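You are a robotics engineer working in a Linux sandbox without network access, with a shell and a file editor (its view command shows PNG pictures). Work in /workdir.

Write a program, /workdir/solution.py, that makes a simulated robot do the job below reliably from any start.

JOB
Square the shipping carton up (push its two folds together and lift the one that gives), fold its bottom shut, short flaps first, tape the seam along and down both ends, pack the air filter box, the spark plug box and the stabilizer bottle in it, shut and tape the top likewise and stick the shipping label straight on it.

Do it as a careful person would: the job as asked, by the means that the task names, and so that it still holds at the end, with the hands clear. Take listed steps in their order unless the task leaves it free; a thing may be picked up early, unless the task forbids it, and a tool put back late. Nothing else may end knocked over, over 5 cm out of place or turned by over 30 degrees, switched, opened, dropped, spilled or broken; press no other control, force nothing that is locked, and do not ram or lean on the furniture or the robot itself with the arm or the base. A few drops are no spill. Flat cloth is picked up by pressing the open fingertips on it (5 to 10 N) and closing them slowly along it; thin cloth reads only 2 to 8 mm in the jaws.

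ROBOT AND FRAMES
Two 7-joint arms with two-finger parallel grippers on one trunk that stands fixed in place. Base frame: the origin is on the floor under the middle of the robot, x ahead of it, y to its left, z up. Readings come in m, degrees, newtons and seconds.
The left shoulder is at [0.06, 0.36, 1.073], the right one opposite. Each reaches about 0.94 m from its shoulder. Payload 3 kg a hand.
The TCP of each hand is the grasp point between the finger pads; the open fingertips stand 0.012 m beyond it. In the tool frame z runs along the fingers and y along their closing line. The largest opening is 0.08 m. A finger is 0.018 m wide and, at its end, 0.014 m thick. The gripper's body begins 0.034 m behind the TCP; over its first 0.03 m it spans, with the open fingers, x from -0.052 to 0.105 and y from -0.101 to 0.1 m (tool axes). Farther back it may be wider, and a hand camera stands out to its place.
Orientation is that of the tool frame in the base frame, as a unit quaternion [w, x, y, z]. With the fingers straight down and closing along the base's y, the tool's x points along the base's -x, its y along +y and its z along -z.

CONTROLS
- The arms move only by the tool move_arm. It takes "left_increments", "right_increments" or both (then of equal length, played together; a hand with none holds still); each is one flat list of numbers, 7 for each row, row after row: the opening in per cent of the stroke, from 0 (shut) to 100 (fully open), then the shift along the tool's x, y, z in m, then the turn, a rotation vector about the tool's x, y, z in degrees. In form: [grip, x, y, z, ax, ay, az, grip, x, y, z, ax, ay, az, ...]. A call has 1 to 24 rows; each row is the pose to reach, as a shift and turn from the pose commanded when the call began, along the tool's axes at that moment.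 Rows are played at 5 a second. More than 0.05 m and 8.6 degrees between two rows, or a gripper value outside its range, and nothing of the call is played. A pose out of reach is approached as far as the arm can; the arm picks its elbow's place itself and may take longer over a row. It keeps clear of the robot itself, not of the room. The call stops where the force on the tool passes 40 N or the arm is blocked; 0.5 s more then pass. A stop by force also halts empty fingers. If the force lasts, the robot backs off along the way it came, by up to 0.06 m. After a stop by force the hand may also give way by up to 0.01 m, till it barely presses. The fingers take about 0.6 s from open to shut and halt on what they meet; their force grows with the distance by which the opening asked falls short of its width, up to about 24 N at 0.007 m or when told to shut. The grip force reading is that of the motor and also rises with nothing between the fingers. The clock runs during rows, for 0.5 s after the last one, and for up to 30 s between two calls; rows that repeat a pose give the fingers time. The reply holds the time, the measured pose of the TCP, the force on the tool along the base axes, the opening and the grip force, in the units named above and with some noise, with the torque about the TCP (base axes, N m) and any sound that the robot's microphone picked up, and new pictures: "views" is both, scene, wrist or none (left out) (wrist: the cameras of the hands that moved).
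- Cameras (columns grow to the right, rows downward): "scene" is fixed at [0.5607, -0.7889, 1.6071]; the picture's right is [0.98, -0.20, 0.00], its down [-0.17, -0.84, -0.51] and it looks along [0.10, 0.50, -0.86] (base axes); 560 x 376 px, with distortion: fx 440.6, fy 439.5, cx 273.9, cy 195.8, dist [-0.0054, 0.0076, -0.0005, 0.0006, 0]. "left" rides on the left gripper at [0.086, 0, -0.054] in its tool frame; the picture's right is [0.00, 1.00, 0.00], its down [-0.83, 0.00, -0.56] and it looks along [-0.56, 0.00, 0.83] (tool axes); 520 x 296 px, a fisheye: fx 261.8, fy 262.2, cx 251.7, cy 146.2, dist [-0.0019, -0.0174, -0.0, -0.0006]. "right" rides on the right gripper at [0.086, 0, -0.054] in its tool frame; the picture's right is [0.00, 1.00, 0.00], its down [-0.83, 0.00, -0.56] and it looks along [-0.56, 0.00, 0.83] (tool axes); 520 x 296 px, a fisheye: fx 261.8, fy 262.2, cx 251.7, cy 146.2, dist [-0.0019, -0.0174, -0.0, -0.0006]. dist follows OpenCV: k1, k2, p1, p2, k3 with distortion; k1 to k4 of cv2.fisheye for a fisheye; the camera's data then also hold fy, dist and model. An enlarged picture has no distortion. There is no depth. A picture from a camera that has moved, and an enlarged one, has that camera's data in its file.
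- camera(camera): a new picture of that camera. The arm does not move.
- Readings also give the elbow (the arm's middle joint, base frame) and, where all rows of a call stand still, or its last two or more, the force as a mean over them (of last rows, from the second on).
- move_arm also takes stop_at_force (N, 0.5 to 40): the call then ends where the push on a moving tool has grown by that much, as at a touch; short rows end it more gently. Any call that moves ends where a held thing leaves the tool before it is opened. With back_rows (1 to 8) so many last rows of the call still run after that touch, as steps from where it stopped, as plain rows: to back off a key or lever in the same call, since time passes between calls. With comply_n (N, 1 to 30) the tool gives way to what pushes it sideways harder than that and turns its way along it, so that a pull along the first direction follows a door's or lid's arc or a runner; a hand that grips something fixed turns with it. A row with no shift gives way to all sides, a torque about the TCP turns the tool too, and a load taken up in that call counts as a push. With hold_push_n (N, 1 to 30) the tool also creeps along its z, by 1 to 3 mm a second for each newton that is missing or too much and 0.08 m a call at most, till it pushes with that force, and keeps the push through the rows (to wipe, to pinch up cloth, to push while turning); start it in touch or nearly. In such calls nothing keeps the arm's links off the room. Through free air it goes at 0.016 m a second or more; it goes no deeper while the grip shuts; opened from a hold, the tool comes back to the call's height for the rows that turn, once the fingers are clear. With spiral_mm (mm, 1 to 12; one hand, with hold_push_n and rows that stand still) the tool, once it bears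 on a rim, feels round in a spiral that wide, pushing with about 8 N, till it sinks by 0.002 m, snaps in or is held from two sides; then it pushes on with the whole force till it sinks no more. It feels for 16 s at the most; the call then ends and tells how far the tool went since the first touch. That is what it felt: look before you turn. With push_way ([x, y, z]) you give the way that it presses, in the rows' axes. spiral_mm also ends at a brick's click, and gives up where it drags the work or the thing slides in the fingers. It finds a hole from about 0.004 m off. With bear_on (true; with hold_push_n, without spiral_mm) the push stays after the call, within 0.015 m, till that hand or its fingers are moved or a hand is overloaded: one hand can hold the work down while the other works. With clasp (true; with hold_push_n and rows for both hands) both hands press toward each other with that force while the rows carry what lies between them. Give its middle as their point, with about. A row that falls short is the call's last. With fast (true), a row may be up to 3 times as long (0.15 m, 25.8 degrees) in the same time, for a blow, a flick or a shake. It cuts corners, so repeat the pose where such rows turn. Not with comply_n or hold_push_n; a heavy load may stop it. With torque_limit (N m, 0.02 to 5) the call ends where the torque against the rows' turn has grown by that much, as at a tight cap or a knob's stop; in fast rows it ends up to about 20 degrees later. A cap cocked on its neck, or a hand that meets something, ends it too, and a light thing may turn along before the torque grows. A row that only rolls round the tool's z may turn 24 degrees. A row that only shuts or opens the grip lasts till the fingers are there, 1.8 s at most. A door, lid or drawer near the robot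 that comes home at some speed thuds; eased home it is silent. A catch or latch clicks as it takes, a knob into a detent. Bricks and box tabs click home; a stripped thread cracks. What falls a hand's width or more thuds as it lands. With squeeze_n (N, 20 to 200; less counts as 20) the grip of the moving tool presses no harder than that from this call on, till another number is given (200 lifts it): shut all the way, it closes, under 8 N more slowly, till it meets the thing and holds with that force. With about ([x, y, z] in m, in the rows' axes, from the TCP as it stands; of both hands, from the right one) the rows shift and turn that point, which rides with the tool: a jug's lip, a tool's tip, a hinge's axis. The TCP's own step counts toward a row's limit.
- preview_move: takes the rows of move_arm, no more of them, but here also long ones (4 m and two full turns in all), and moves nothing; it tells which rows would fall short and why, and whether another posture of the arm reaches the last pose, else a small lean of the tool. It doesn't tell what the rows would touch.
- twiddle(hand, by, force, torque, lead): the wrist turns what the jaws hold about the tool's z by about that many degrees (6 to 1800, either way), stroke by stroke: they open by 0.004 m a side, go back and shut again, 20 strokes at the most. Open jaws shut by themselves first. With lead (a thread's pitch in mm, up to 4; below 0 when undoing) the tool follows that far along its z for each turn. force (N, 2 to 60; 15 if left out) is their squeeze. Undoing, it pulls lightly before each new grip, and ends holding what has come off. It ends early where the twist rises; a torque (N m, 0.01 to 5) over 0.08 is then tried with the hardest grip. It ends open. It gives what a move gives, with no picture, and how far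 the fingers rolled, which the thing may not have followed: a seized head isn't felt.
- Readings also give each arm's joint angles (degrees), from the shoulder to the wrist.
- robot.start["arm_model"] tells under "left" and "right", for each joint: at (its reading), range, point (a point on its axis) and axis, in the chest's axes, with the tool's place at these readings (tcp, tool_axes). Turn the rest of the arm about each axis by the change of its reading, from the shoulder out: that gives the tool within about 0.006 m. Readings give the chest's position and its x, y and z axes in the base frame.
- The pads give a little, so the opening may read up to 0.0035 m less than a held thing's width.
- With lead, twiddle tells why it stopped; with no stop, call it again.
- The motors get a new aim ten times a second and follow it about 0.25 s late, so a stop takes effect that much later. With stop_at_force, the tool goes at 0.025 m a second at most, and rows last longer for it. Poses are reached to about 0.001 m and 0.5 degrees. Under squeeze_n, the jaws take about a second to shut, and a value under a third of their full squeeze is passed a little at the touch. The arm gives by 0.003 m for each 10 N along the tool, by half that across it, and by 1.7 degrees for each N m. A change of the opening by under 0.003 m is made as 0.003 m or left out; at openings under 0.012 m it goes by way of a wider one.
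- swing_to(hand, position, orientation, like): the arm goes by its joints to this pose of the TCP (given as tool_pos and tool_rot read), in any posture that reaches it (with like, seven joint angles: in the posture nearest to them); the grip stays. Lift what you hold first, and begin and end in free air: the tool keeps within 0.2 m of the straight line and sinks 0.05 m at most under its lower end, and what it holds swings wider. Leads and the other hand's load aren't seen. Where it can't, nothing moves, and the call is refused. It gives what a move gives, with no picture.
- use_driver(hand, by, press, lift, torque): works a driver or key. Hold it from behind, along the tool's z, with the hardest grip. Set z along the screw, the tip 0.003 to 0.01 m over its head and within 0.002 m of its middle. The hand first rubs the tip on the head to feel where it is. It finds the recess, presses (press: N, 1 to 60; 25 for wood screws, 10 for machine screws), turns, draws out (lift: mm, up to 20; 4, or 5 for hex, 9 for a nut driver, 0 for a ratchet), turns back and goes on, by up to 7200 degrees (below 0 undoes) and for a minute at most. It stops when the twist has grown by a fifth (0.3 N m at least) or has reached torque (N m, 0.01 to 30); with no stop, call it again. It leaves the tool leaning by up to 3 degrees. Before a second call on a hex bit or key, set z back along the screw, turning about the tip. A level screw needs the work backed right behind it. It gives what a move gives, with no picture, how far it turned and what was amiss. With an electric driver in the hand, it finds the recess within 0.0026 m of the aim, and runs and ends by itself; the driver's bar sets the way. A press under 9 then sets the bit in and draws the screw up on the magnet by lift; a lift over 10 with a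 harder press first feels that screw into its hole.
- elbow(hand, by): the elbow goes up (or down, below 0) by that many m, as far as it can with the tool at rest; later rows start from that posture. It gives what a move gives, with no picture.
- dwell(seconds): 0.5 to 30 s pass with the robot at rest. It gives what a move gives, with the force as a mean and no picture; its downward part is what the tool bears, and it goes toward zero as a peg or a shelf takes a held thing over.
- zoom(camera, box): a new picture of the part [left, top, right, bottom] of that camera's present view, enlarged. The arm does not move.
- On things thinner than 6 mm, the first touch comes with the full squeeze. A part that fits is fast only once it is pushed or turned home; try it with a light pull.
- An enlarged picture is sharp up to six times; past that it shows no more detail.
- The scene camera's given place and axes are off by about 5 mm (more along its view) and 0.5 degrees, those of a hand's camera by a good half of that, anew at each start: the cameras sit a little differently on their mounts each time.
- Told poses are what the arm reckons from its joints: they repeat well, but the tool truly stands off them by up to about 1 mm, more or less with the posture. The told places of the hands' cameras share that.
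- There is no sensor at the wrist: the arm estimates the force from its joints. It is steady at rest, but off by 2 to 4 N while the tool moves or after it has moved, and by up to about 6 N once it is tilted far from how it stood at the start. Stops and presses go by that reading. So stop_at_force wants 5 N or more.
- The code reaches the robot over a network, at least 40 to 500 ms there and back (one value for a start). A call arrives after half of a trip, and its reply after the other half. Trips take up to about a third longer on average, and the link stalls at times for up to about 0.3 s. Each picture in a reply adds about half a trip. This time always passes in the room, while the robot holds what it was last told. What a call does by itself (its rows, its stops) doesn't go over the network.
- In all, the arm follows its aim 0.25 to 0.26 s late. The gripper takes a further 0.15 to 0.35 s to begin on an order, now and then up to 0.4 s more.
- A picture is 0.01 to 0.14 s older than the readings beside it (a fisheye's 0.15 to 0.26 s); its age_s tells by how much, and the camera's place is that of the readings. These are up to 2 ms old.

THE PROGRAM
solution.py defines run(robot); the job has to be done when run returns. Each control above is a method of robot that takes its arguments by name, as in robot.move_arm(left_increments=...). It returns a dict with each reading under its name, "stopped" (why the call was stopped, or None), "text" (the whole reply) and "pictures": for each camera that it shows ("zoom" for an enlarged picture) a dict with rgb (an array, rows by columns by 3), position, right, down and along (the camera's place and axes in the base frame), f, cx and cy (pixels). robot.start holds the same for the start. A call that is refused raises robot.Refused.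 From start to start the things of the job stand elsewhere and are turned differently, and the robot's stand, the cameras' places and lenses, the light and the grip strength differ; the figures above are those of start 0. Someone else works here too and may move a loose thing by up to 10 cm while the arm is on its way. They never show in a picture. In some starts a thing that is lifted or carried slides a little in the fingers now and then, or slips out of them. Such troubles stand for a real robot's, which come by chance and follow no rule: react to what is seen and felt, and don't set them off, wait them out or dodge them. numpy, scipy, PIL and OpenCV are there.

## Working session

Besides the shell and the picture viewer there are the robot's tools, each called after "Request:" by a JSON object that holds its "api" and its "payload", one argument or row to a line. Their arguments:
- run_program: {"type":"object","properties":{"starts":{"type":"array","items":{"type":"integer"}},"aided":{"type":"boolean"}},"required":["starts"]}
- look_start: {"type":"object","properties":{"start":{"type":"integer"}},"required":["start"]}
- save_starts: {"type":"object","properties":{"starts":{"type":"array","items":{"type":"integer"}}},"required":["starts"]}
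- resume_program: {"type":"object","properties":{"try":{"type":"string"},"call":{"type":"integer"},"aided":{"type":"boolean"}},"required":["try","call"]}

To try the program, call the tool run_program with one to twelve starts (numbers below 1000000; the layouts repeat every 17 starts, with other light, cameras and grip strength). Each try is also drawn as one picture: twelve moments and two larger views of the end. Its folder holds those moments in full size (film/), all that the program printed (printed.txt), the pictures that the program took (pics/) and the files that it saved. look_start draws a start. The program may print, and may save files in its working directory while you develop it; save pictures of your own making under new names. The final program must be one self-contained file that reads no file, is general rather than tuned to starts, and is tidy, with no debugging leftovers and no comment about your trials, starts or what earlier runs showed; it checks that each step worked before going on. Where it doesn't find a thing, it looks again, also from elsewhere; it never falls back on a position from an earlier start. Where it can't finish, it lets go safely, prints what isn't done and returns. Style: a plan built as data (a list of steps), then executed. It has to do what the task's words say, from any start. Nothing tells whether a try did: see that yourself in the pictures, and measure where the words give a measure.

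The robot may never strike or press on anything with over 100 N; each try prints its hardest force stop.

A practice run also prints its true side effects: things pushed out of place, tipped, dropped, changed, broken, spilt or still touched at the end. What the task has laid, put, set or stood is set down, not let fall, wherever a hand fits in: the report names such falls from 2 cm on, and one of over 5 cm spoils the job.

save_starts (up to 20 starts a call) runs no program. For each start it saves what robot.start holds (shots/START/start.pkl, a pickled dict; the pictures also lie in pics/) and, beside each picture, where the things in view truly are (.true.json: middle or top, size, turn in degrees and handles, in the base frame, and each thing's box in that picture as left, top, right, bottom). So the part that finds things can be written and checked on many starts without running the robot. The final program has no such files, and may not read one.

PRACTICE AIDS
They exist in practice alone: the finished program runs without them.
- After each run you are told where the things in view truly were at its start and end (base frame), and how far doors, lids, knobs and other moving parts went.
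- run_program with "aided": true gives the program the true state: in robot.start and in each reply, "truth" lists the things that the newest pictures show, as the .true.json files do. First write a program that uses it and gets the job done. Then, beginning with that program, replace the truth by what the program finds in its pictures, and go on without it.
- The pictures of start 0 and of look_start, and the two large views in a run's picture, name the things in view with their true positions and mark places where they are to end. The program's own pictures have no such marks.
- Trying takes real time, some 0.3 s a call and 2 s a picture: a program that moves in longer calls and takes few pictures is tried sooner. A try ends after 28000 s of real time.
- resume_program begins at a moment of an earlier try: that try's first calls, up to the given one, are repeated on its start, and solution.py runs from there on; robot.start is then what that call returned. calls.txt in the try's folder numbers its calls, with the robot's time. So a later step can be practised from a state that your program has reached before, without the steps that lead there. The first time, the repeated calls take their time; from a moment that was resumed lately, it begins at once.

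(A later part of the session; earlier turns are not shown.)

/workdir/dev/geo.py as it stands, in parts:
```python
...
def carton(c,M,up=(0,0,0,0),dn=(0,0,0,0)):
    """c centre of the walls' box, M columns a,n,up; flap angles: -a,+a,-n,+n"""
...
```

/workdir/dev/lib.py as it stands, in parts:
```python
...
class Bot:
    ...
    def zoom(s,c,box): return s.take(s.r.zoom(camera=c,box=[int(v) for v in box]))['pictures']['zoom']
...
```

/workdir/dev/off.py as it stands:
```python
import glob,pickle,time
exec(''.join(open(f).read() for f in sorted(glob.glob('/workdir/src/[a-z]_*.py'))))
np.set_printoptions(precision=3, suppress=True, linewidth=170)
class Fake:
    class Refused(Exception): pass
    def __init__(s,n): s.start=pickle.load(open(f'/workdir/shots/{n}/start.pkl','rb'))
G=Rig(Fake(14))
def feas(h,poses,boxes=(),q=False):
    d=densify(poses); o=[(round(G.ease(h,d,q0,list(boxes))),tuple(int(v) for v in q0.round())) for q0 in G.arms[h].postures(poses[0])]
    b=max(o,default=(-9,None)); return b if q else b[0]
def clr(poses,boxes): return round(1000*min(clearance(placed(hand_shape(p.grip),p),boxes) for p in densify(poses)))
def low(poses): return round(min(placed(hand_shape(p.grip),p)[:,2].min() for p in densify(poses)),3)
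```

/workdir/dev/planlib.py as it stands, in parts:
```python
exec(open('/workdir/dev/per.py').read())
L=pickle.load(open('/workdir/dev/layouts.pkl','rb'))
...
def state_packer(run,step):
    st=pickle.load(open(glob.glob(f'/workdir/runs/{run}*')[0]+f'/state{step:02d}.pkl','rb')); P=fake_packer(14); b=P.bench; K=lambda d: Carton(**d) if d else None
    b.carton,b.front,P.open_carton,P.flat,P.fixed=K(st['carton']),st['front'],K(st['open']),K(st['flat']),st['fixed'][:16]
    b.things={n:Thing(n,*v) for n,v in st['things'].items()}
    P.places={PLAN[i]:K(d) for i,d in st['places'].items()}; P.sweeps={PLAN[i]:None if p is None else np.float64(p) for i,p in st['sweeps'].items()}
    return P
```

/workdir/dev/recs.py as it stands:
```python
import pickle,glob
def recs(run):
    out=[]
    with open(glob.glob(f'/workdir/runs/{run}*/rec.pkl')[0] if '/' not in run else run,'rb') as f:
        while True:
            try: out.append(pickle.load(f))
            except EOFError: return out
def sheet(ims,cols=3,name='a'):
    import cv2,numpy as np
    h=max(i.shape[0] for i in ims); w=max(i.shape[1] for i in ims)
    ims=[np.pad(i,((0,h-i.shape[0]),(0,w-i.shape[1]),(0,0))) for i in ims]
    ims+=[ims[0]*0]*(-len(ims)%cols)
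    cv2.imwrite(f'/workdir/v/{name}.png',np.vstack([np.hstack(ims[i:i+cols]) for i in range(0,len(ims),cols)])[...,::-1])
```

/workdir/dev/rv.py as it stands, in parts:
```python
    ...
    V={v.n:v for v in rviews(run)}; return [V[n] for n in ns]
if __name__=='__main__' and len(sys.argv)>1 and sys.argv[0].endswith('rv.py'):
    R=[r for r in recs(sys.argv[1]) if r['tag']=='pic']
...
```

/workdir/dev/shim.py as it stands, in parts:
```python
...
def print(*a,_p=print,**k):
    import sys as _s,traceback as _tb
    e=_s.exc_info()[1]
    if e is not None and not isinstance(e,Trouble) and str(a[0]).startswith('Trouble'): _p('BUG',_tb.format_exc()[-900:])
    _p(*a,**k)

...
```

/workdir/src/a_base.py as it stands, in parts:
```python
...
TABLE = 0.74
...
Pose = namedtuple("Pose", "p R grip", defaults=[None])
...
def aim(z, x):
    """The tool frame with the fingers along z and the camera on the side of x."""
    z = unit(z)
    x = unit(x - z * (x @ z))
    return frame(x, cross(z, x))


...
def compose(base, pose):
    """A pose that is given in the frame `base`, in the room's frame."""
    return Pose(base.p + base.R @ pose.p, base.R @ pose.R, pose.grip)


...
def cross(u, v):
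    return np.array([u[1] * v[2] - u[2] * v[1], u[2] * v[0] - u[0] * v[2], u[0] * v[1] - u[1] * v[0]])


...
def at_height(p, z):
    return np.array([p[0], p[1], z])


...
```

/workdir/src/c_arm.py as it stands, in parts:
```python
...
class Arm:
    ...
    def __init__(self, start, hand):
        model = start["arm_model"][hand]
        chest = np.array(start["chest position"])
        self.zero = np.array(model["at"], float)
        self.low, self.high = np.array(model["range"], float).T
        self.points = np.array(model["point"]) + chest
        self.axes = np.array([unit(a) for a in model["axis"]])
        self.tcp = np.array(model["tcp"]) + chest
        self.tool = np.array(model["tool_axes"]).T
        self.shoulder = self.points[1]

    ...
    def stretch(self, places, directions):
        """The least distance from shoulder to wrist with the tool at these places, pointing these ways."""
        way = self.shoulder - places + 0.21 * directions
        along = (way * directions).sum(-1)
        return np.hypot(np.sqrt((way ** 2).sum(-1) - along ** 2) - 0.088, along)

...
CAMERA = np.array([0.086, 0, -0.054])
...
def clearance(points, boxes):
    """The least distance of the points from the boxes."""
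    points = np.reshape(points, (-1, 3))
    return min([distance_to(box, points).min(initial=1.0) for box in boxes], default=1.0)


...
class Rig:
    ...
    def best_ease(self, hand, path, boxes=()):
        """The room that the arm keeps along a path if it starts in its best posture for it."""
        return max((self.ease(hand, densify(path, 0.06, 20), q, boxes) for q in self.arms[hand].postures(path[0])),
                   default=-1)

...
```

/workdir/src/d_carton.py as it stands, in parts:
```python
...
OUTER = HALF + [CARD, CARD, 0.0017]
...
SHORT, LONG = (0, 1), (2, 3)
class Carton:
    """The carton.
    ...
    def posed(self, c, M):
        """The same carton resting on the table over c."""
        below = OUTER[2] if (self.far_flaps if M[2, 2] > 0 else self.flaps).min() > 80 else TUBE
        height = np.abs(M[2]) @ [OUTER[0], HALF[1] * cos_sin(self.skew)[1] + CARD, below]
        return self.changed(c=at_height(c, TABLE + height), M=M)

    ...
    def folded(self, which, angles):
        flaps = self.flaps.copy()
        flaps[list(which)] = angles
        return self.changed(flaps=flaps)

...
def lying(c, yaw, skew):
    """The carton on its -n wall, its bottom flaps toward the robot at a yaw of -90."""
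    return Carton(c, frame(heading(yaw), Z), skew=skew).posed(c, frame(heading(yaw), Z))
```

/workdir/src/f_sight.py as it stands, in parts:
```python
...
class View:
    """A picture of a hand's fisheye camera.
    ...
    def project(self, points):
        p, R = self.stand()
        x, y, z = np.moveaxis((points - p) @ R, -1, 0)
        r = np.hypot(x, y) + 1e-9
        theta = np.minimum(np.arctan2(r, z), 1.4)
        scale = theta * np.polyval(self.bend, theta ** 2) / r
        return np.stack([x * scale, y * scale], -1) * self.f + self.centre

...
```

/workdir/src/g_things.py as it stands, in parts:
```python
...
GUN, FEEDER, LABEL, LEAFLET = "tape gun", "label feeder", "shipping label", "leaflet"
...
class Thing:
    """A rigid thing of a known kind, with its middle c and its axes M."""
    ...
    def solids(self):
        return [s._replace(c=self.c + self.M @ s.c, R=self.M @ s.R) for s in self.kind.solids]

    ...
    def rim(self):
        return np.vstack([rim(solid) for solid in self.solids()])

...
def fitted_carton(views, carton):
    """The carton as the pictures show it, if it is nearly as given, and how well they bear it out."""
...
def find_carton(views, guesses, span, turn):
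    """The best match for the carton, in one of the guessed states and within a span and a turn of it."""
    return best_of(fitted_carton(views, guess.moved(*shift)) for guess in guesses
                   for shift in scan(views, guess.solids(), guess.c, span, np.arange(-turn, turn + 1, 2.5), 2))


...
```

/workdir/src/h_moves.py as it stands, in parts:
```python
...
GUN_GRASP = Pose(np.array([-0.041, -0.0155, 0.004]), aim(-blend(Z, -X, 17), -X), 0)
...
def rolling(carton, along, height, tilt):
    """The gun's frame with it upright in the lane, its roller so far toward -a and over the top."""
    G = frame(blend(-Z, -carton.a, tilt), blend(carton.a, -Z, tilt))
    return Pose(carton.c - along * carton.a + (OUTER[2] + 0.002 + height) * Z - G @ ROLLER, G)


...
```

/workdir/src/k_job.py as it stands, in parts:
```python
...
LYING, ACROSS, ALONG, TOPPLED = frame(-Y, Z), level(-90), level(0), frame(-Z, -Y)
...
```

View /workdir/v/proof1.png

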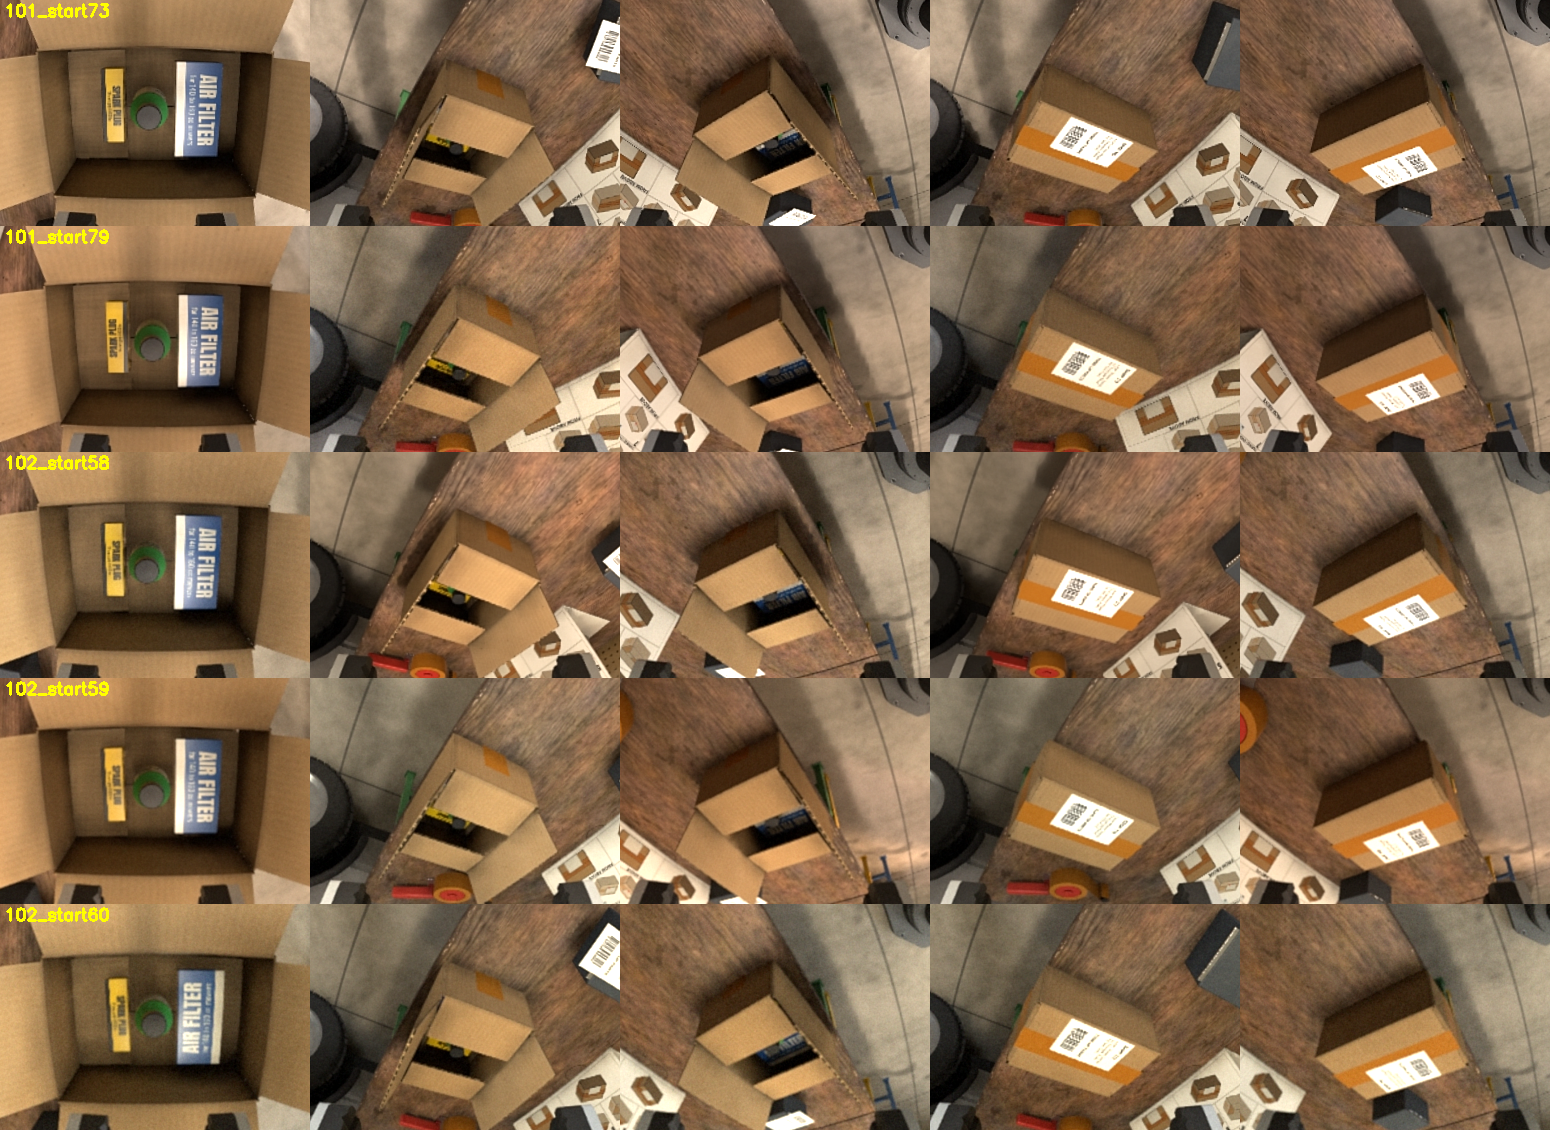

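View /workdir/v/proof.png

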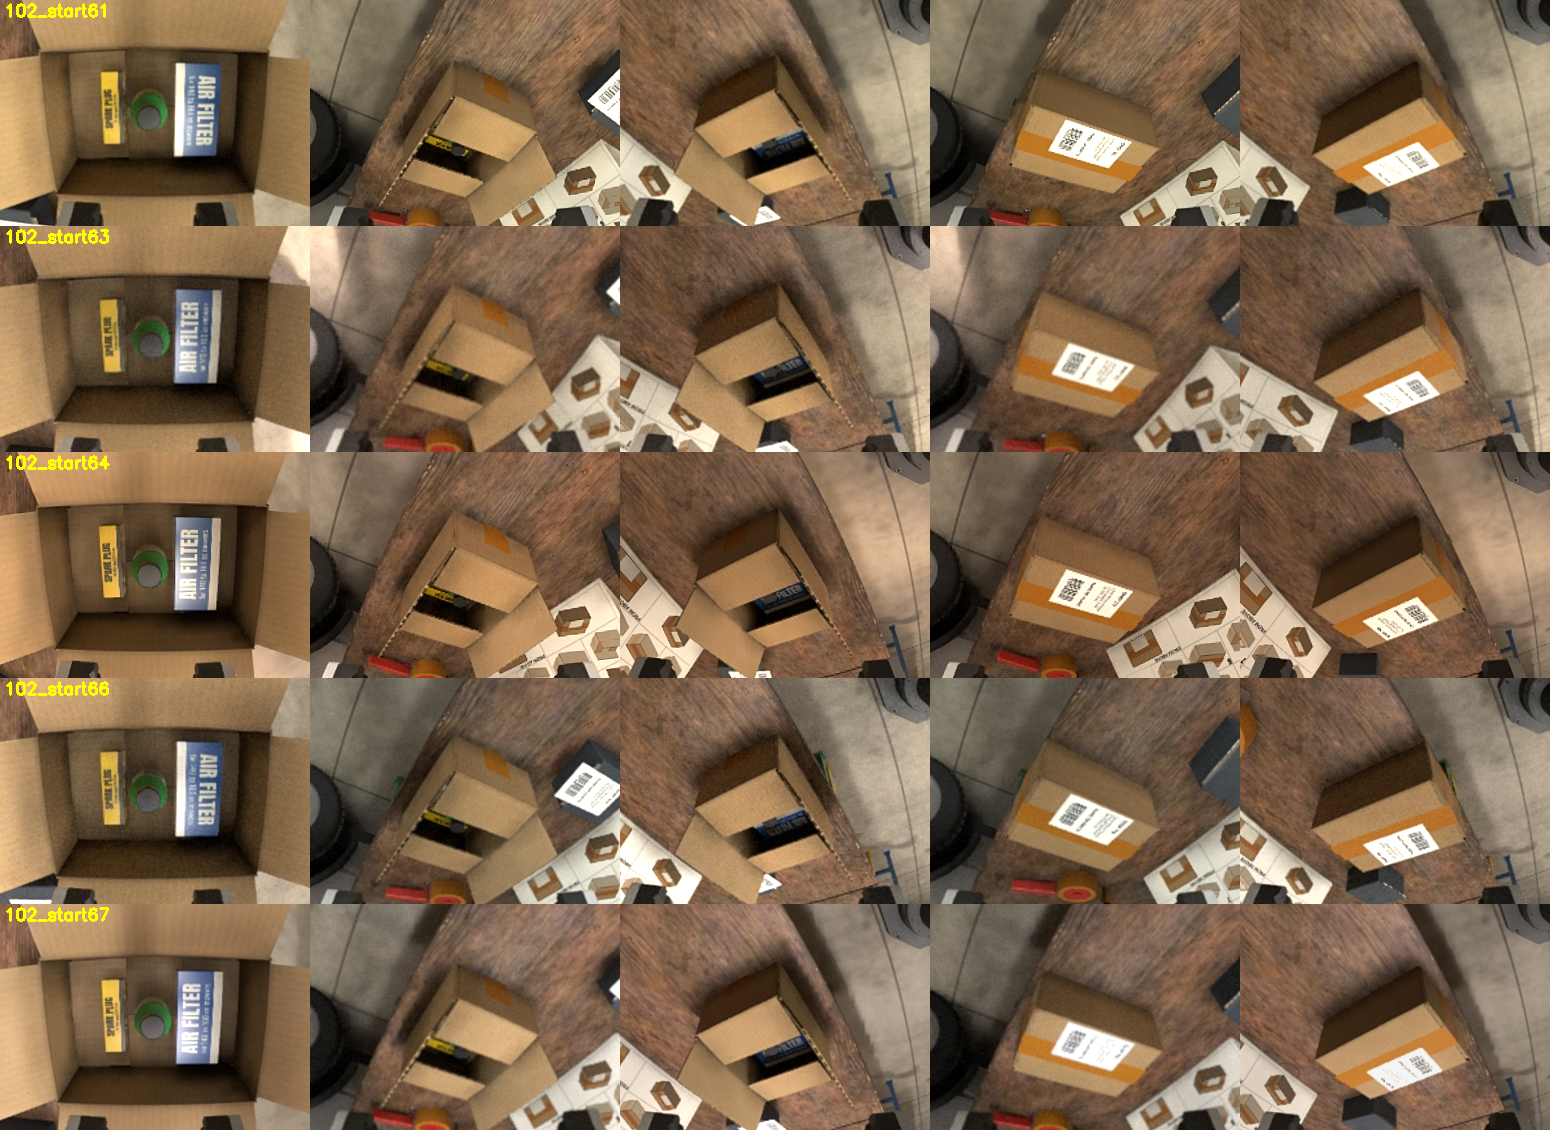

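```bash
cd /workdir && cat > dev/tails.py <<'E'
import sys,glob,cv2,numpy as np,os
ims=[]
for run in sorted(r for a in sys.argv[1:] for r in glob.glob(f'/workdir/runs/{a}*')):
    P=sorted((int(os.path.basename(f).split('_')[0]),f) for f in glob.glob(run+'/pics/*.png'))[3:]
    looks=[i for i in range(len(P)-1) if 'left' in P[i][1] and 'right' in P[i+1][1] and P[i+1][0]==P[i][0]+1]
    im=cv2.GaussianBlur(cv2.imread(P[looks[-6]+1][1])[55:145,170:280].astype(np.float32),(0,0),.7)+2
    q=im[...,0]/im[...,2]; lo,hi=np.percentile(q,(1,70)); g=np.uint8(np.clip((q-lo)/(hi-lo),0,1)*255)
    a=np.uint8(np.clip((im/np.percentile(im,60))**.8*150,0,255))
    row=cv2.resize(np.hstack([a,cv2.cvtColor(g,cv2.COLOR_GRAY2BGR)]),None,fx=1.4,fy=1.4); cv2.putText(row,run.split('start')[-1],(4,16),0,.55,(0,255,255),2); ims.append(row)
while len(ims)%5: ims.append(0*ims[0])
cv2.imwrite('/workdir/v/tails.png',np.vstack([np.hstack(ims[i:i+5]) for i in range(0,len(ims),5)]))
E
python3 dev/tails.py 101 102; grep -n -E "swing|camera" runs/102_start60/calls.txt | sed -n 1,24p | awk -F: '{print $2}' | tr '\n' ';'; sed -n 60,100p runs/102_start60/calls.txt | tr '\n' ';' | cut -c1-1500
```

```text
3 4.3 s camera;5 8.4 s camera;7 14.3 s camera;9 18.4 s camera;12 26.9 s camera;14 31.6 s camera;16 36.0 s camera;19 71.4 s camera;25 83.6 s camera;30 92.4 s camera;32 104.4 s camera;38 117.5 s camera;43 126.0 s camera;48 148.6 s camera;54 160.1 s camera;59 168.9 s camera;66 190.0 s camera;67 190.6 s camera;70 194.9 s camera;71 195.5 s camera;78 212.6 s camera;79 213.1 s camera;90 246.9 s swing_to;93 256.1 s camera;60 174.0 s move_arm;61 175.9 s move_arm;62 179.7 s move_arm;63 181.2 s move_arm;64 186.2 s move_arm;65 189.8 s move_arm;66 190.0 s camera;67 190.6 s camera;68 192.9 s move_arm;69 194.7 s move_arm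;70 194.9 s camera;71 195.5 s camera;72 199.8 s move_arm;73 201.7 s move_arm;74 205.5 s move_arm;75 207.0 s move_arm;76 208.8 s move_arm;77 212.3 s move_arm;78 212.6 s camera;79 213.1 s camera;80 217.9 s move_arm;81 221.7 s move_arm;82 225.4 s move_arm;83 228.8 s move_arm;84 230.7 s move_arm;85 232.8 s move_arm;86 235.4 s move_arm;87 237.5 s move_arm;88 240.1 s move_arm;89 244.0 s move_arm;90 246.9 s swing_to;91 250.3 s move_arm;92 255.8 s move_arm;93 256.1 s camera;94 256.6 s camera;95 261.1 s move_arm;96 264.9 s move_arm;97 268.7 s move_arm;98 272.1 s move_arm;99 274.2 s move_arm;100 275.8 s move_arm;
```

View /workdir/v/tails.png

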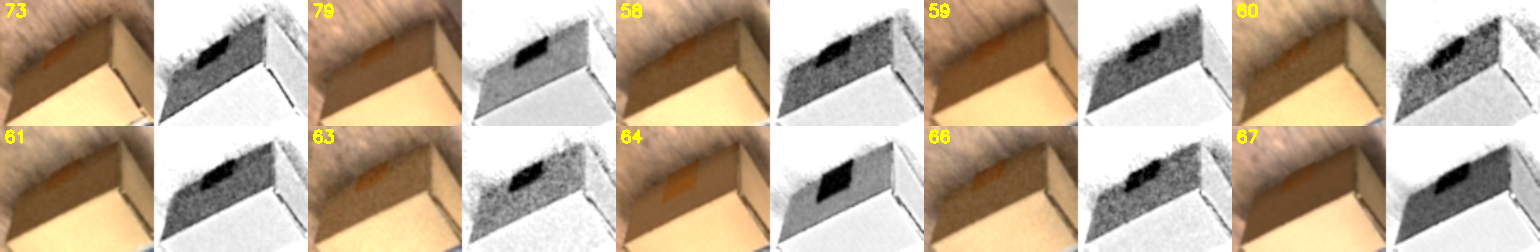

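```bash
cd /workdir && cat > dev/walls.py <<'E'
exec(open('/workdir/dev/per.py').read())
import json,os
def load(f):
    d=json.load(open(f[:-4]+'.json')); d=d.get('camera',d) if isinstance(d.get('camera'),dict) else d
    pic=dict(d,rgb=cv2.imread(f)[...,::-1]); pic.setdefault('f',pic.get('fx'))
    along,right=np.array(d['along']),np.array(d['right']); down=np.cross(along,right)
    x=-.83*down-.56*along; z=-.56*down+.83*along; R=aim(z,x)
    return View(pic,Pose(np.array(d['position'])-R@CAMERA,R,100),np.zeros(6))
def pairs(run):
    P=sorted((int(os.path.basename(f).split('_')[0]),f) for f in glob.glob(run+'/pics/*.png'))[3:]
    return [(P[i][1],P[i+1][1]) for i in range(len(P)-1) if 'left' in P[i][1] and 'right' in P[i+1][1] and P[i+1][0]==P[i][0]+1]
def wall(v,K,k):
    s,h=np.meshgrid(np.arange(-.085,.085,.001),np.arange(.11,-.006,-.001))
    pts=at_height(K.c,TABLE)+(-1,1)[k]*OUTER[0]*K.a+s[...,None]*K.n+h[...,None]*Z
    return cv2.remap(v.rgb,np.float32(v.project(pts)),None,cv2.INTER_LINEAR)
if __name__=='__main__':
  ims=[]
  for run in sorted(r for a in sys.argv[1:] for r in glob.glob(f'/workdir/runs/{a}*')):
    V=[load(f) for f in pairs(run)[-6]]; g=Carton([.65,-.28,0],ACROSS,(88,88,-15,-15),[90]*4); g=g.posed(g.c,g.M)
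    sh,K=find_carton(V,[g],.1,20); row=[]; o=[]
    for k,v in enumerate(V):
        K1=fitted_carton([v],K)[1]; im=wall(v,K1,k); q=im[...,2]/(im[...,0]+1)
        prof=q[:,70:100].mean(1)/np.hstack([q[:,25:50],q[:,120:145]]).mean(1); h=110-np.arange(len(prof)); m=(h>3)&(h<90)
        thr=(prof[m].min()+1)/2; o.append(int(h[m][prof[m]<thr].max()))
        row.append(np.uint8(np.clip(im*130/np.median(im[...,0]),0,255))[...,::-1])
    print(run.split('/')[-1],round(sh,2),'tails mm',o); row=np.ascontiguousarray(np.hstack(row)); cv2.putText(row,run.split('start')[-1],(4,16),0,.55,(0,255,255),2); ims.append(row)
  while len(ims)%4: ims.append(0*ims[0])
  cv2.imwrite('/workdir/v/tails.png',np.vstack([np.hstack(ims[i:i+4]) for i in range(0,len(ims),4)]))
E
python3 dev/walls.py 101 102
```

```text
101_start73 0.72 tails mm [59, 38]
101_start79 0.7 tails mm [55, 39]
102_start58 0.66 tails mm [60, 39]
102_start59 0.63 tails mm [59, 38]
102_start60 0.69 tails mm [58, 37]
102_start61 0.75 tails mm [59, 40]
102_start63 0.66 tails mm [59, 39]
102_start64 0.79 tails mm [57, 58]
102_start66 0.72 tails mm [56, 37]
102_start67 0.7 tails mm [58, 38]
```

View /workdir/v/tails.png

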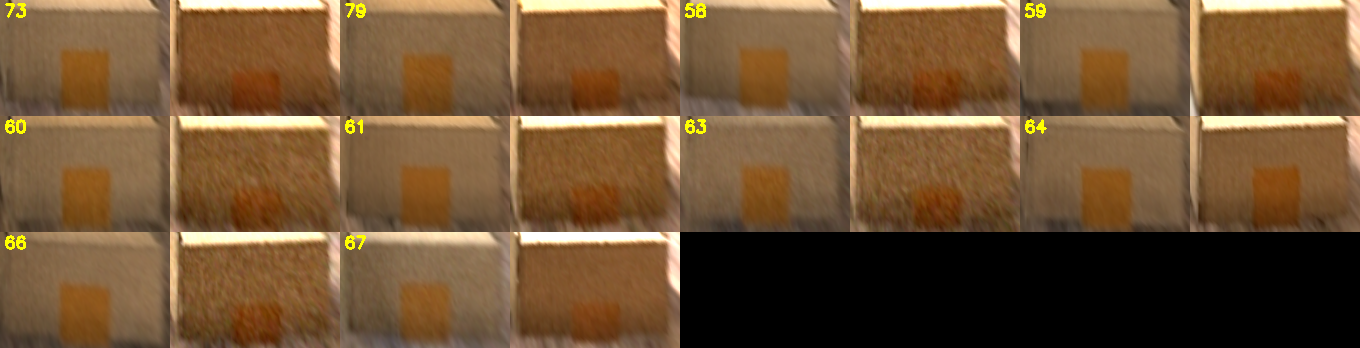

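```bash
cd /workdir && cat > solution.py <<'E'
import cv2
import numpy as np
def run(robot):
    p = robot.zoom(camera="scene", box=[300, 10, 560, 280])["pictures"]["zoom"]
    cv2.imwrite("leaf.png", np.asarray(p["rgb"], np.uint8)[..., ::-1])
    p = robot.zoom(camera="scene", box=[360, 120, 480, 250])["pictures"]["zoom"]
    cv2.imwrite("leaf2.png", np.asarray(p["rgb"], np.uint8)[..., ::-1])
E
sed -n 1,24p runs/101_start73/calls.txt | tr '\n' ';'
```

```text
1 3.4 s move_arm;2 5.0 s move_arm;3 5.0 s camera;4 8.7 s move_arm;5 8.7 s camera;6 14.2 s move_arm;7 14.2 s camera;8 17.8 s move_arm;9 17.9 s camera;10 20.7 s move_arm;11 25.6 s move_arm;12 25.7 s camera;13 30.0 s move_arm;14 30.0 s camera;15 33.8 s move_arm;16 33.9 s camera;17 67.4 s move_arm;18 71.6 s move_arm;19 71.7 s camera;20 73.1 s move_arm;21 75.0 s move_arm;22 78.8 s move_arm;23 80.4 s move_arm;24 82.7 s move_arm;
```

Request:
{"api": "resume_program", "payload": {
  "try": "101_start73",
  "call": 14
}}

```text
start 73: the program ran to its end; ended at 30 s after 2 calls; force stops 0; side effects: none; picture: runs/103_start73/film.png
truly, at the start (base frame, m): shipping carton middle [0.759, -0.254, 0.742], turned -94.0 degrees; air filter box middle [0.601, 0.07, 0.756], turned 82.0 degrees; shipping carton inside top [0.715, -0.251, 0.818], turned -94.0 degrees; spark plug box middle [0.604, -0.158, 0.753], turned -117.0 degrees; stabilizer bottle middle [0.753, 0.153, 0.779], turned 19.0 degrees; shipping label middle [0.748, 0.01, 0.815], turned -66.0 degrees; label feeder middle [0.772, 0.021, 0.777], turned -66.0 degrees; shipping carton back bottom flap middle [0.659, -0.397, 0.751], turned to 0.0 degrees (shut 90.0, open 0.0); shipping carton right bottom flap middle [0.66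, -0.432, 0.744], turned to -0.0 degrees (shut 90.0, open 0.0); shipping carton front bottom flap middle [0.671, -0.247, 0.742], turned to 0.0 degrees (shut 90.0, open 0.0); shipping carton left bottom flap middle [0.677, -0.212, 0.748], turned to 0.0 degrees (shut 90.0, open 0.0); shipping carton back wall middle [0.748, -0.403, 0.751], turned to 178.0 degrees (shut 90.0, open 0.0); shipping carton right wall middle [0.745, -0.439, 0.744], turned to 2.0 degrees (shut 90.0, open 0.0); shipping carton left wall middle [0.762, -0.219, 0.748], turned to 2.0 degrees (shut 90.0, open 0.0)
truly, at the end (base frame, m): shipping carton middle [0.759, -0.254, 0.742], turned -94.0 degrees; air filter box middle [0.601, 0.07, 0.756], turned 82.0 degrees; shipping carton inside top [0.715, -0.251, 0.818], turned -94.0 degrees; spark plug box middle [0.604, -0.158, 0.753], turned -117.0 degrees; stabilizer bottle middle [0.753, 0.153, 0.779], turned 19.0 degrees; shipping label middle [0.748, 0.01, 0.815], turned -66.0 degrees; label feeder middle [0.772, 0.021, 0.777], turned -66.0 degrees; shipping carton left bottom flap middle [0.677, -0.212, 0.748], turned to 0.0 degrees (shut 90.0, open 0.0); shipping carton left wall middle [0.762, -0.219, 0.748], turned to 2.0 degrees (shut 90.0, open 0.0); shipping carton front bottom flap middle [0.671, -0.247, 0.742], turned to 0.0 degrees (shut 90.0, open 0.0); shipping carton left top flap middle [0.847, -0.225, 0.748], turned to 0.0 degrees (shut 90.0, open 0.0); shipping carton front top flap middle [0.848, -0.261, 0.742], turned to 0.0 degrees (shut 90.0, open 0.0); shipping carton back bottom flap middle [0.659, -0.397, 0.751], turned to 0.0 degrees (shut 90.0, open 0.0); shipping carton back wall middle [0.748, -0.403, 0.751],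 turned to 178.0 degrees (shut 90.0, open 0.0)
truly, parts that move: shipping carton back bottom flap turns from 90 (shut) to 0 (open) degrees: 0 at the start, 0 to 0 on the way, 0 at the end; shipping carton right bottom flap turns from 90 (shut) to 0 (open) degrees: -0 at the start, -0 to -0 on the way, -0 at the end; shipping carton front bottom flap turns from 90 (shut) to 0 (open) degrees: 0 at the start, 0 to 0 on the way, 0 at the end; shipping carton left bottom flap turns from 90 (shut) to 0 (open) degrees: 0 at the start, 0 to 0 on the way, 0 at the end; shipping carton back wall turns from 90 (shut) to 0 (open) degrees: 178 at the start, 178 to 178 on the way, 178 at the end; shipping carton right wall turns from 90 (shut) to 0 (open) degrees: 2 at the start, 2 to 2 on the way, 2 at the end; shipping carton left wall turns from 90 (shut) to 0 (open) degrees: 2 at the start, 2 to 2 on the way, 2 at the end; shipping carton back top flap turns from 90 (shut) to 0 (open) degrees: 0 at the start, 0 to 0 on the way, 0 at the end
```

```bash
cd /workdir && cp bak/solution_101.py solution.py && python3 -c "
import cv2,numpy as np
a,b=(cv2.imread(f'runs/103_start73/{n}.png') for n in ('leaf','leaf2'))
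f=lambda i: cv2.resize(i,(int(i.shape[1]*700/i.shape[0]),700),interpolation=cv2.INTER_CUBIC)
cv2.imwrite('v/a.png',np.clip(np.hstack([f(a),f(b)])*1.3,0,255))"
```

```text
[ WARN:0@0.063] global loadsave.cpp:1063 imwrite_ Unsupported depth image for selected encoder is fallbacked to CV_8U.
```

View /workdir/v/a.png

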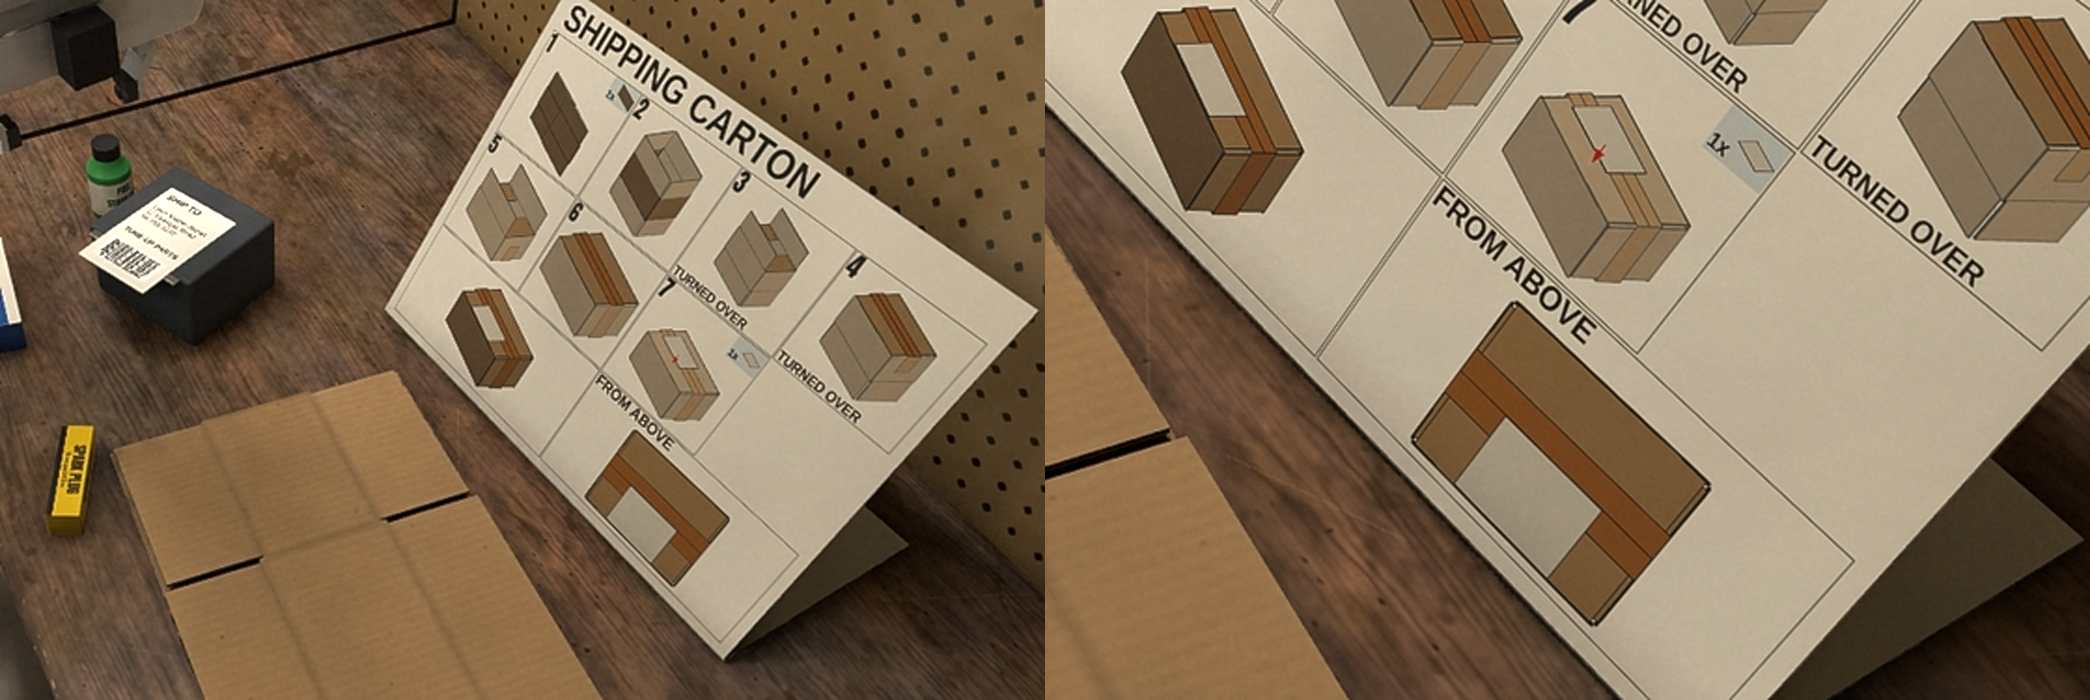

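```bash
cd /workdir && grep -n "0\.042" src/*.py | cut -c1-170; cat > /tmp/g.py <<'E'
exec(open('/workdir/dev/planlib.py').read())
for run in sorted(glob.glob('/workdir/runs/09[349]_start*')):
    run=run.split('/')[-1]; o=[]
    for i in (8,22):
        if not glob.glob(f'/workdir/runs/{run}/state{i:02d}.pkl'): continue
        P=state_packer(run,i); b=P.bench; K=b.carton.folded(LONG,90)
        for h in (-.042,-.054):
            g=Thing(GUN,*rolling(K,-.14,h,-10)[:2]); path=[compose(rolling(K,*at),GUN_GRASP) for at in ((-.14,.03,-10),(-.14,h,-10),(-.114,h,-10),(-.114,.005,-10))]
            o.append(f"{clearance(g.rim(),b.solids(GUN))*1000:.0f}/{P.rig.best_ease('right',path):.0f}/{max(P.rig.arms['right'].stretch(p.p,p.R[:,2]) for p in path):.3f}")
    print(run[4:],*o)
E
python3 /tmp/g.py | awk 'NR%2==1'; sed -n 78,100p runs/102_start60/calls.txt | cut -c1-150 | tr '\n' ';'; ls runs/102_start60/pics | grep png | sed -n 20,32p | tr '\n' ' '
```

```text
src/h_moves.py:281:    lane = [(-0.14, 0.03, -10), (-0.14, -0.042, -10), (-0.114, 0.005, -10), (0.1, 0.005, -15), (0.13, 0.005, -45),
src/k_job.py:426:        rig.move(right=[gun(-0.14, 0.03, -10), gun(-0.14, -0.042, -10)], turn=4)
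src/k_job.py:428:        wall = -0.127 + self.feel(gun(-0.131, -0.042, -10), -carton.a, 7, by_ear=True)[0]
src/k_job.py:429:        rig.move(right=[gun(wall, -0.042, -10), gun(wall, -0.022, -10)], step=0.004)
start36 160/41/0.651 156/41/0.651 134/37/0.659 129/37/0.659
start38 122/35/0.667 116/35/0.667 78/34/0.669 70/33/0.669
start40 168/40/0.654 164/40/0.654
start42 147/34/0.669 143/34/0.669 166/33/0.669 161/33/0.669
start44 120/29/0.681 115/29/0.681
start46 127/45/0.633 122/45/0.633 96/38/0.656 90/38/0.656
start48 164/44/0.637 161/44/0.637 159/36/0.661 153/36/0.661
start50 163/44/0.640 160/43/0.640 140/36/0.661 134/36/0.661
start52 147/39/0.656 142/39/0.656 127/34/0.668 121/33/0.668
start54 187/26/0.685 181/26/0.685 165/26/0.686 160/26/0.686
start56
start62 127/30/0.678 122/30/0.678 87/29/0.680 82/29/0.680
78 212.6 s camera;79 213.1 s camera;80 217.9 s move_arm;81 221.7 s move_arm;82 225.4 s move_arm;83 228.8 s move_arm;84 230.7 s move_arm;85 232.8 s move_arm;86 235.4 s move_arm;87 237.5 s move_arm;88 240.1 s move_arm;89 244.0 s move_arm;90 246.9 s swing_to;91 250.3 s move_arm;92 255.8 s move_arm;93 256.1 s camera;94 256.6 s camera;95 261.1 s move_arm;96 264.9 s move_arm;97 268.7 s move_arm;98 272.1 s move_arm;99 274.2 s move_arm;100 275.8 s move_arm;086_left.png 087_right.png 090_left.png 091_right.png 100_left.png 101_right.png 118_left.png 119_right.png 144_left.png 145_right.png 162_left.png 163_right.png 176_left.png 
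```

```bash
cd /workdir && python3 -c "
import cv2,numpy as np
ims=[cv2.imread(f'runs/102_start60/pics/{n}.png') for n in ('100_left','101_right','118_left','119_right')]
cv2.imwrite('v/a.png',np.uint8(np.clip(np.vstack([np.hstack(ims[:2]),np.hstack(ims[2:])])*1.4,0,255)))"; cat > /tmp/k.py <<'E'
import sys; sys.argv=['x']; __name__='x'
exec(open('/workdir/dev/walls.py').read())
for a,b in pairs('/workdir/runs/102_start60')[:4]:
    V=[load(a),load(b)]; sh,K=find_carton(V,[lying([.68,-.28,0],-90,s) for s in (2,25,55,90)],.13,30); print(a[-12:],round(sh,2),K.c.round(4),round(K.yaw,1),round(K.skew))
E
python3 /tmp/k.py
```

```text
086_left.png 0.64 [ 0.674 -0.295  0.745] -75.5 2
090_left.png 0.65 [ 0.674 -0.295  0.745] -75.5 1
100_left.png 0.66 [ 0.669 -0.282  0.745] -75.5 2
118_left.png 0.66 [ 0.669 -0.282  0.745] -75.5 2
```

View /workdir/v/a.png

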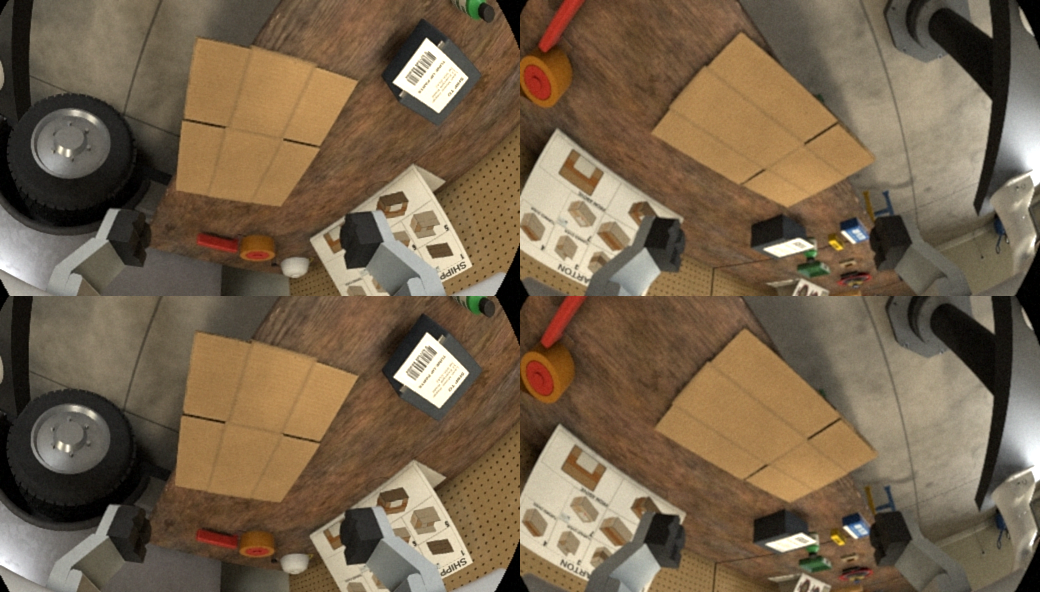

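```bash
cd /workdir && cat > solution.py <<'E'
def run(robot):
    for k, v in robot.start.items():
        if k.startswith(("left", "right", "stopped")):
            print(k, v)
E
```

```text
(no output)
```

Request:
{"api": "resume_program", "payload": {
  "try": "102_start60",
  "call": 84
}}

```text
start 60: the program ran to its end; ended at 231 s after 0 calls; force stops 1, the hardest at 40 N; side effects: none; picture: runs/104_start60/film.png
truly, at the start (base frame, m): shipping carton middle [0.694, -0.316, 0.742], turned -73.0 degrees; air filter box middle [0.688, -0.075, 0.756], turned 94.0 degrees; shipping carton inside top [0.652, -0.33, 0.818], turned -73.0 degrees; spark plug box middle [0.92, -0.175, 0.753], turned -134.0 degrees; stabilizer bottle middle [0.676, 0.045, 0.779], turned -7.0 degrees; shipping label middle [0.79, 0.017, 0.815], turned -82.0 degrees; shipping carton left bottom flap middle [0.603, -0.308, 0.748], turned to 0.0 degrees (shut 90.0, open 0.0); shipping carton front bottom flap middle [0.609, -0.343, 0.742], turned to 0.0 degrees (shut 90.0, open 0.0); shipping carton back bottom flap middle [0.654, -0.486, 0.751], turned to 0.0 degrees (shut 90.0, open 0.0); shipping carton left wall middle [0.684, -0.283, 0.748], turned to 2.0 degrees (shut 90.0, open 0.0); shipping carton back wall middle [0.739, -0.459, 0.751], turned to 178.0 degrees (shut 90.0, open 0.0); shipping carton left top flap middle [0.765, -0.258, 0.748], turned to 0.0 degrees (shut 90.0, open 0.0); shipping carton front top flap middle [0.779, -0.29, 0.742], turned to 0.0 degrees (shut 90.0, open 0.0); pawl block middle [0.74, 0.465, 0.748], turned -90.0 degrees; shipping carton back top flap middle [0.824, -0.433, 0.751], turned to 0.0 degrees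 (shut 90.0, open 0.0)
truly, at the end (base frame, m): shipping carton middle [0.653, -0.21, 0.742], turned -75.0 degrees; air filter box middle [0.632, 0.15, 0.756], turned 94.0 degrees; shipping carton inside top [0.61, -0.221, 0.818], turned -75.0 degrees; spark plug box middle [0.707, 0.2, 0.753], turned -89.0 degrees; stabilizer bottle middle [0.783, 0.152, 0.779], turned -8.0 degrees; shipping label middle [0.79, 0.017, 0.815], turned -82.0 degrees; shipping carton left wall middle [0.644, -0.176, 0.748], turned to 2.0 degrees (shut 90.0, open 0.0); shipping carton left top flap middle [0.726, -0.154, 0.748], turned to 0.0 degrees (shut 90.0, open 0.0); shipping carton left bottom flap middle [0.562, -0.197, 0.748], turned to 0.0 degrees (shut 90.0, open 0.0); shipping carton back wall middle [0.691, -0.355, 0.751], turned to 178.0 degrees (shut 90.0, open 0.0); shipping carton front top flap middle [0.739, -0.187, 0.742], turned to 0.0 degrees (shut 90.0, open 0.0); shipping carton back bottom flap middle [0.605, -0.377, 0.751], turned to 0.0 degrees (shut 90.0, open 0.0); shipping carton back top flap middle [0.777, -0.332, 0.751], turned to 0.0 degrees (shut 90.0, open 0.0); shipping carton front bottom flap middle [0.567, -0.232, 0.742], turned to 0.0 degrees (shut 90.0, open 0.0); label feeder middle [0.816, 0.021, 0.777], turned -82.0 degrees; red tape gun middle [0.876, -0.666, 0.769], turned 0.0 degrees
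truly, parts that move: shipping carton left bottom flap turns from 90 (shut) to 0 (open) degrees: 0 at the start, 0 to 0 on the way, 0 at the end; shipping carton front bottom flap turns from 90 (shut) to 0 (open) degrees: 0 at the start, 0 to 0 on the way, 0 at the end; shipping carton back bottom flap turns from 90 (shut) to 0 (open) degrees: 0 at the start, 0 to 0 on the way, 0 at the end; shipping carton left wall turns from 90 (shut) to 0 (open) degrees: 2 at the start, 2 to 2 on the way, 2 at the end; shipping carton back wall turns from 90 (shut) to 0 (open) degrees: 178 at the start, 178 to 178 on the way, 178 at the end; shipping carton left top flap turns from 90 (shut) to 0 (open) degrees: 0 at the start, 0 to 0 on the way, 0 at the end; shipping carton front top flap turns from 90 (shut) to 0 (open) degrees: 0 at the start, 0 to 0 on the way, 0 at the end; shipping carton back top flap turns from 90 (shut) to 0 (open) degrees: 0 at the start, 0 to 0 on the way, 0 at the end
stopped stopped in row 6 (left hand): the force on the tool passed its limit at 40 N (the readings are from after the stop); the commanded pose is now the measured one
left_tool_pos [0.6222, -0.0849, 0.7535]
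left_tool_rot [0.043, 0.79, -0.609, 0.055]
left_ft_force [-0.6, -0.3, 0.6]
left_ft_torque [0.06, 0.07, 0.06]
left_finger_gap 0.0479
left_grasp_force 0.0
left_joint angles [61.5, 58.5, -28.8, 85.5, 45.4, 41.2, 116.2]
left_elbow [0.242, 0.1089, 1.176]
right_tool_pos [0.724, -0.48, 0.7541]
right_tool_rot [-0.083, 0.608, 0.787, 0.065]
right_ft_force [-1.7, -0.1, 2.8]
right_ft_torque [-0.09, -0.06, 0.11]
right_finger_gap 0.0479
right_grasp_force 0.0
right_joint angles [-9.3, 51.0, -3.5, 88.8, 18.7, 47.2, 50.1]
right_elbow [0.353, -0.4131, 1.208]
left joints allow a turn about the tool's z of [360.0, -10.0]
right joints allow a turn about the tool's z of [80.0, -290.0]
stopped in row 6 (left hand) the force on the tool passed its limit at 40 N (the readings are from after the stop); the commanded pose is now the measured one
```

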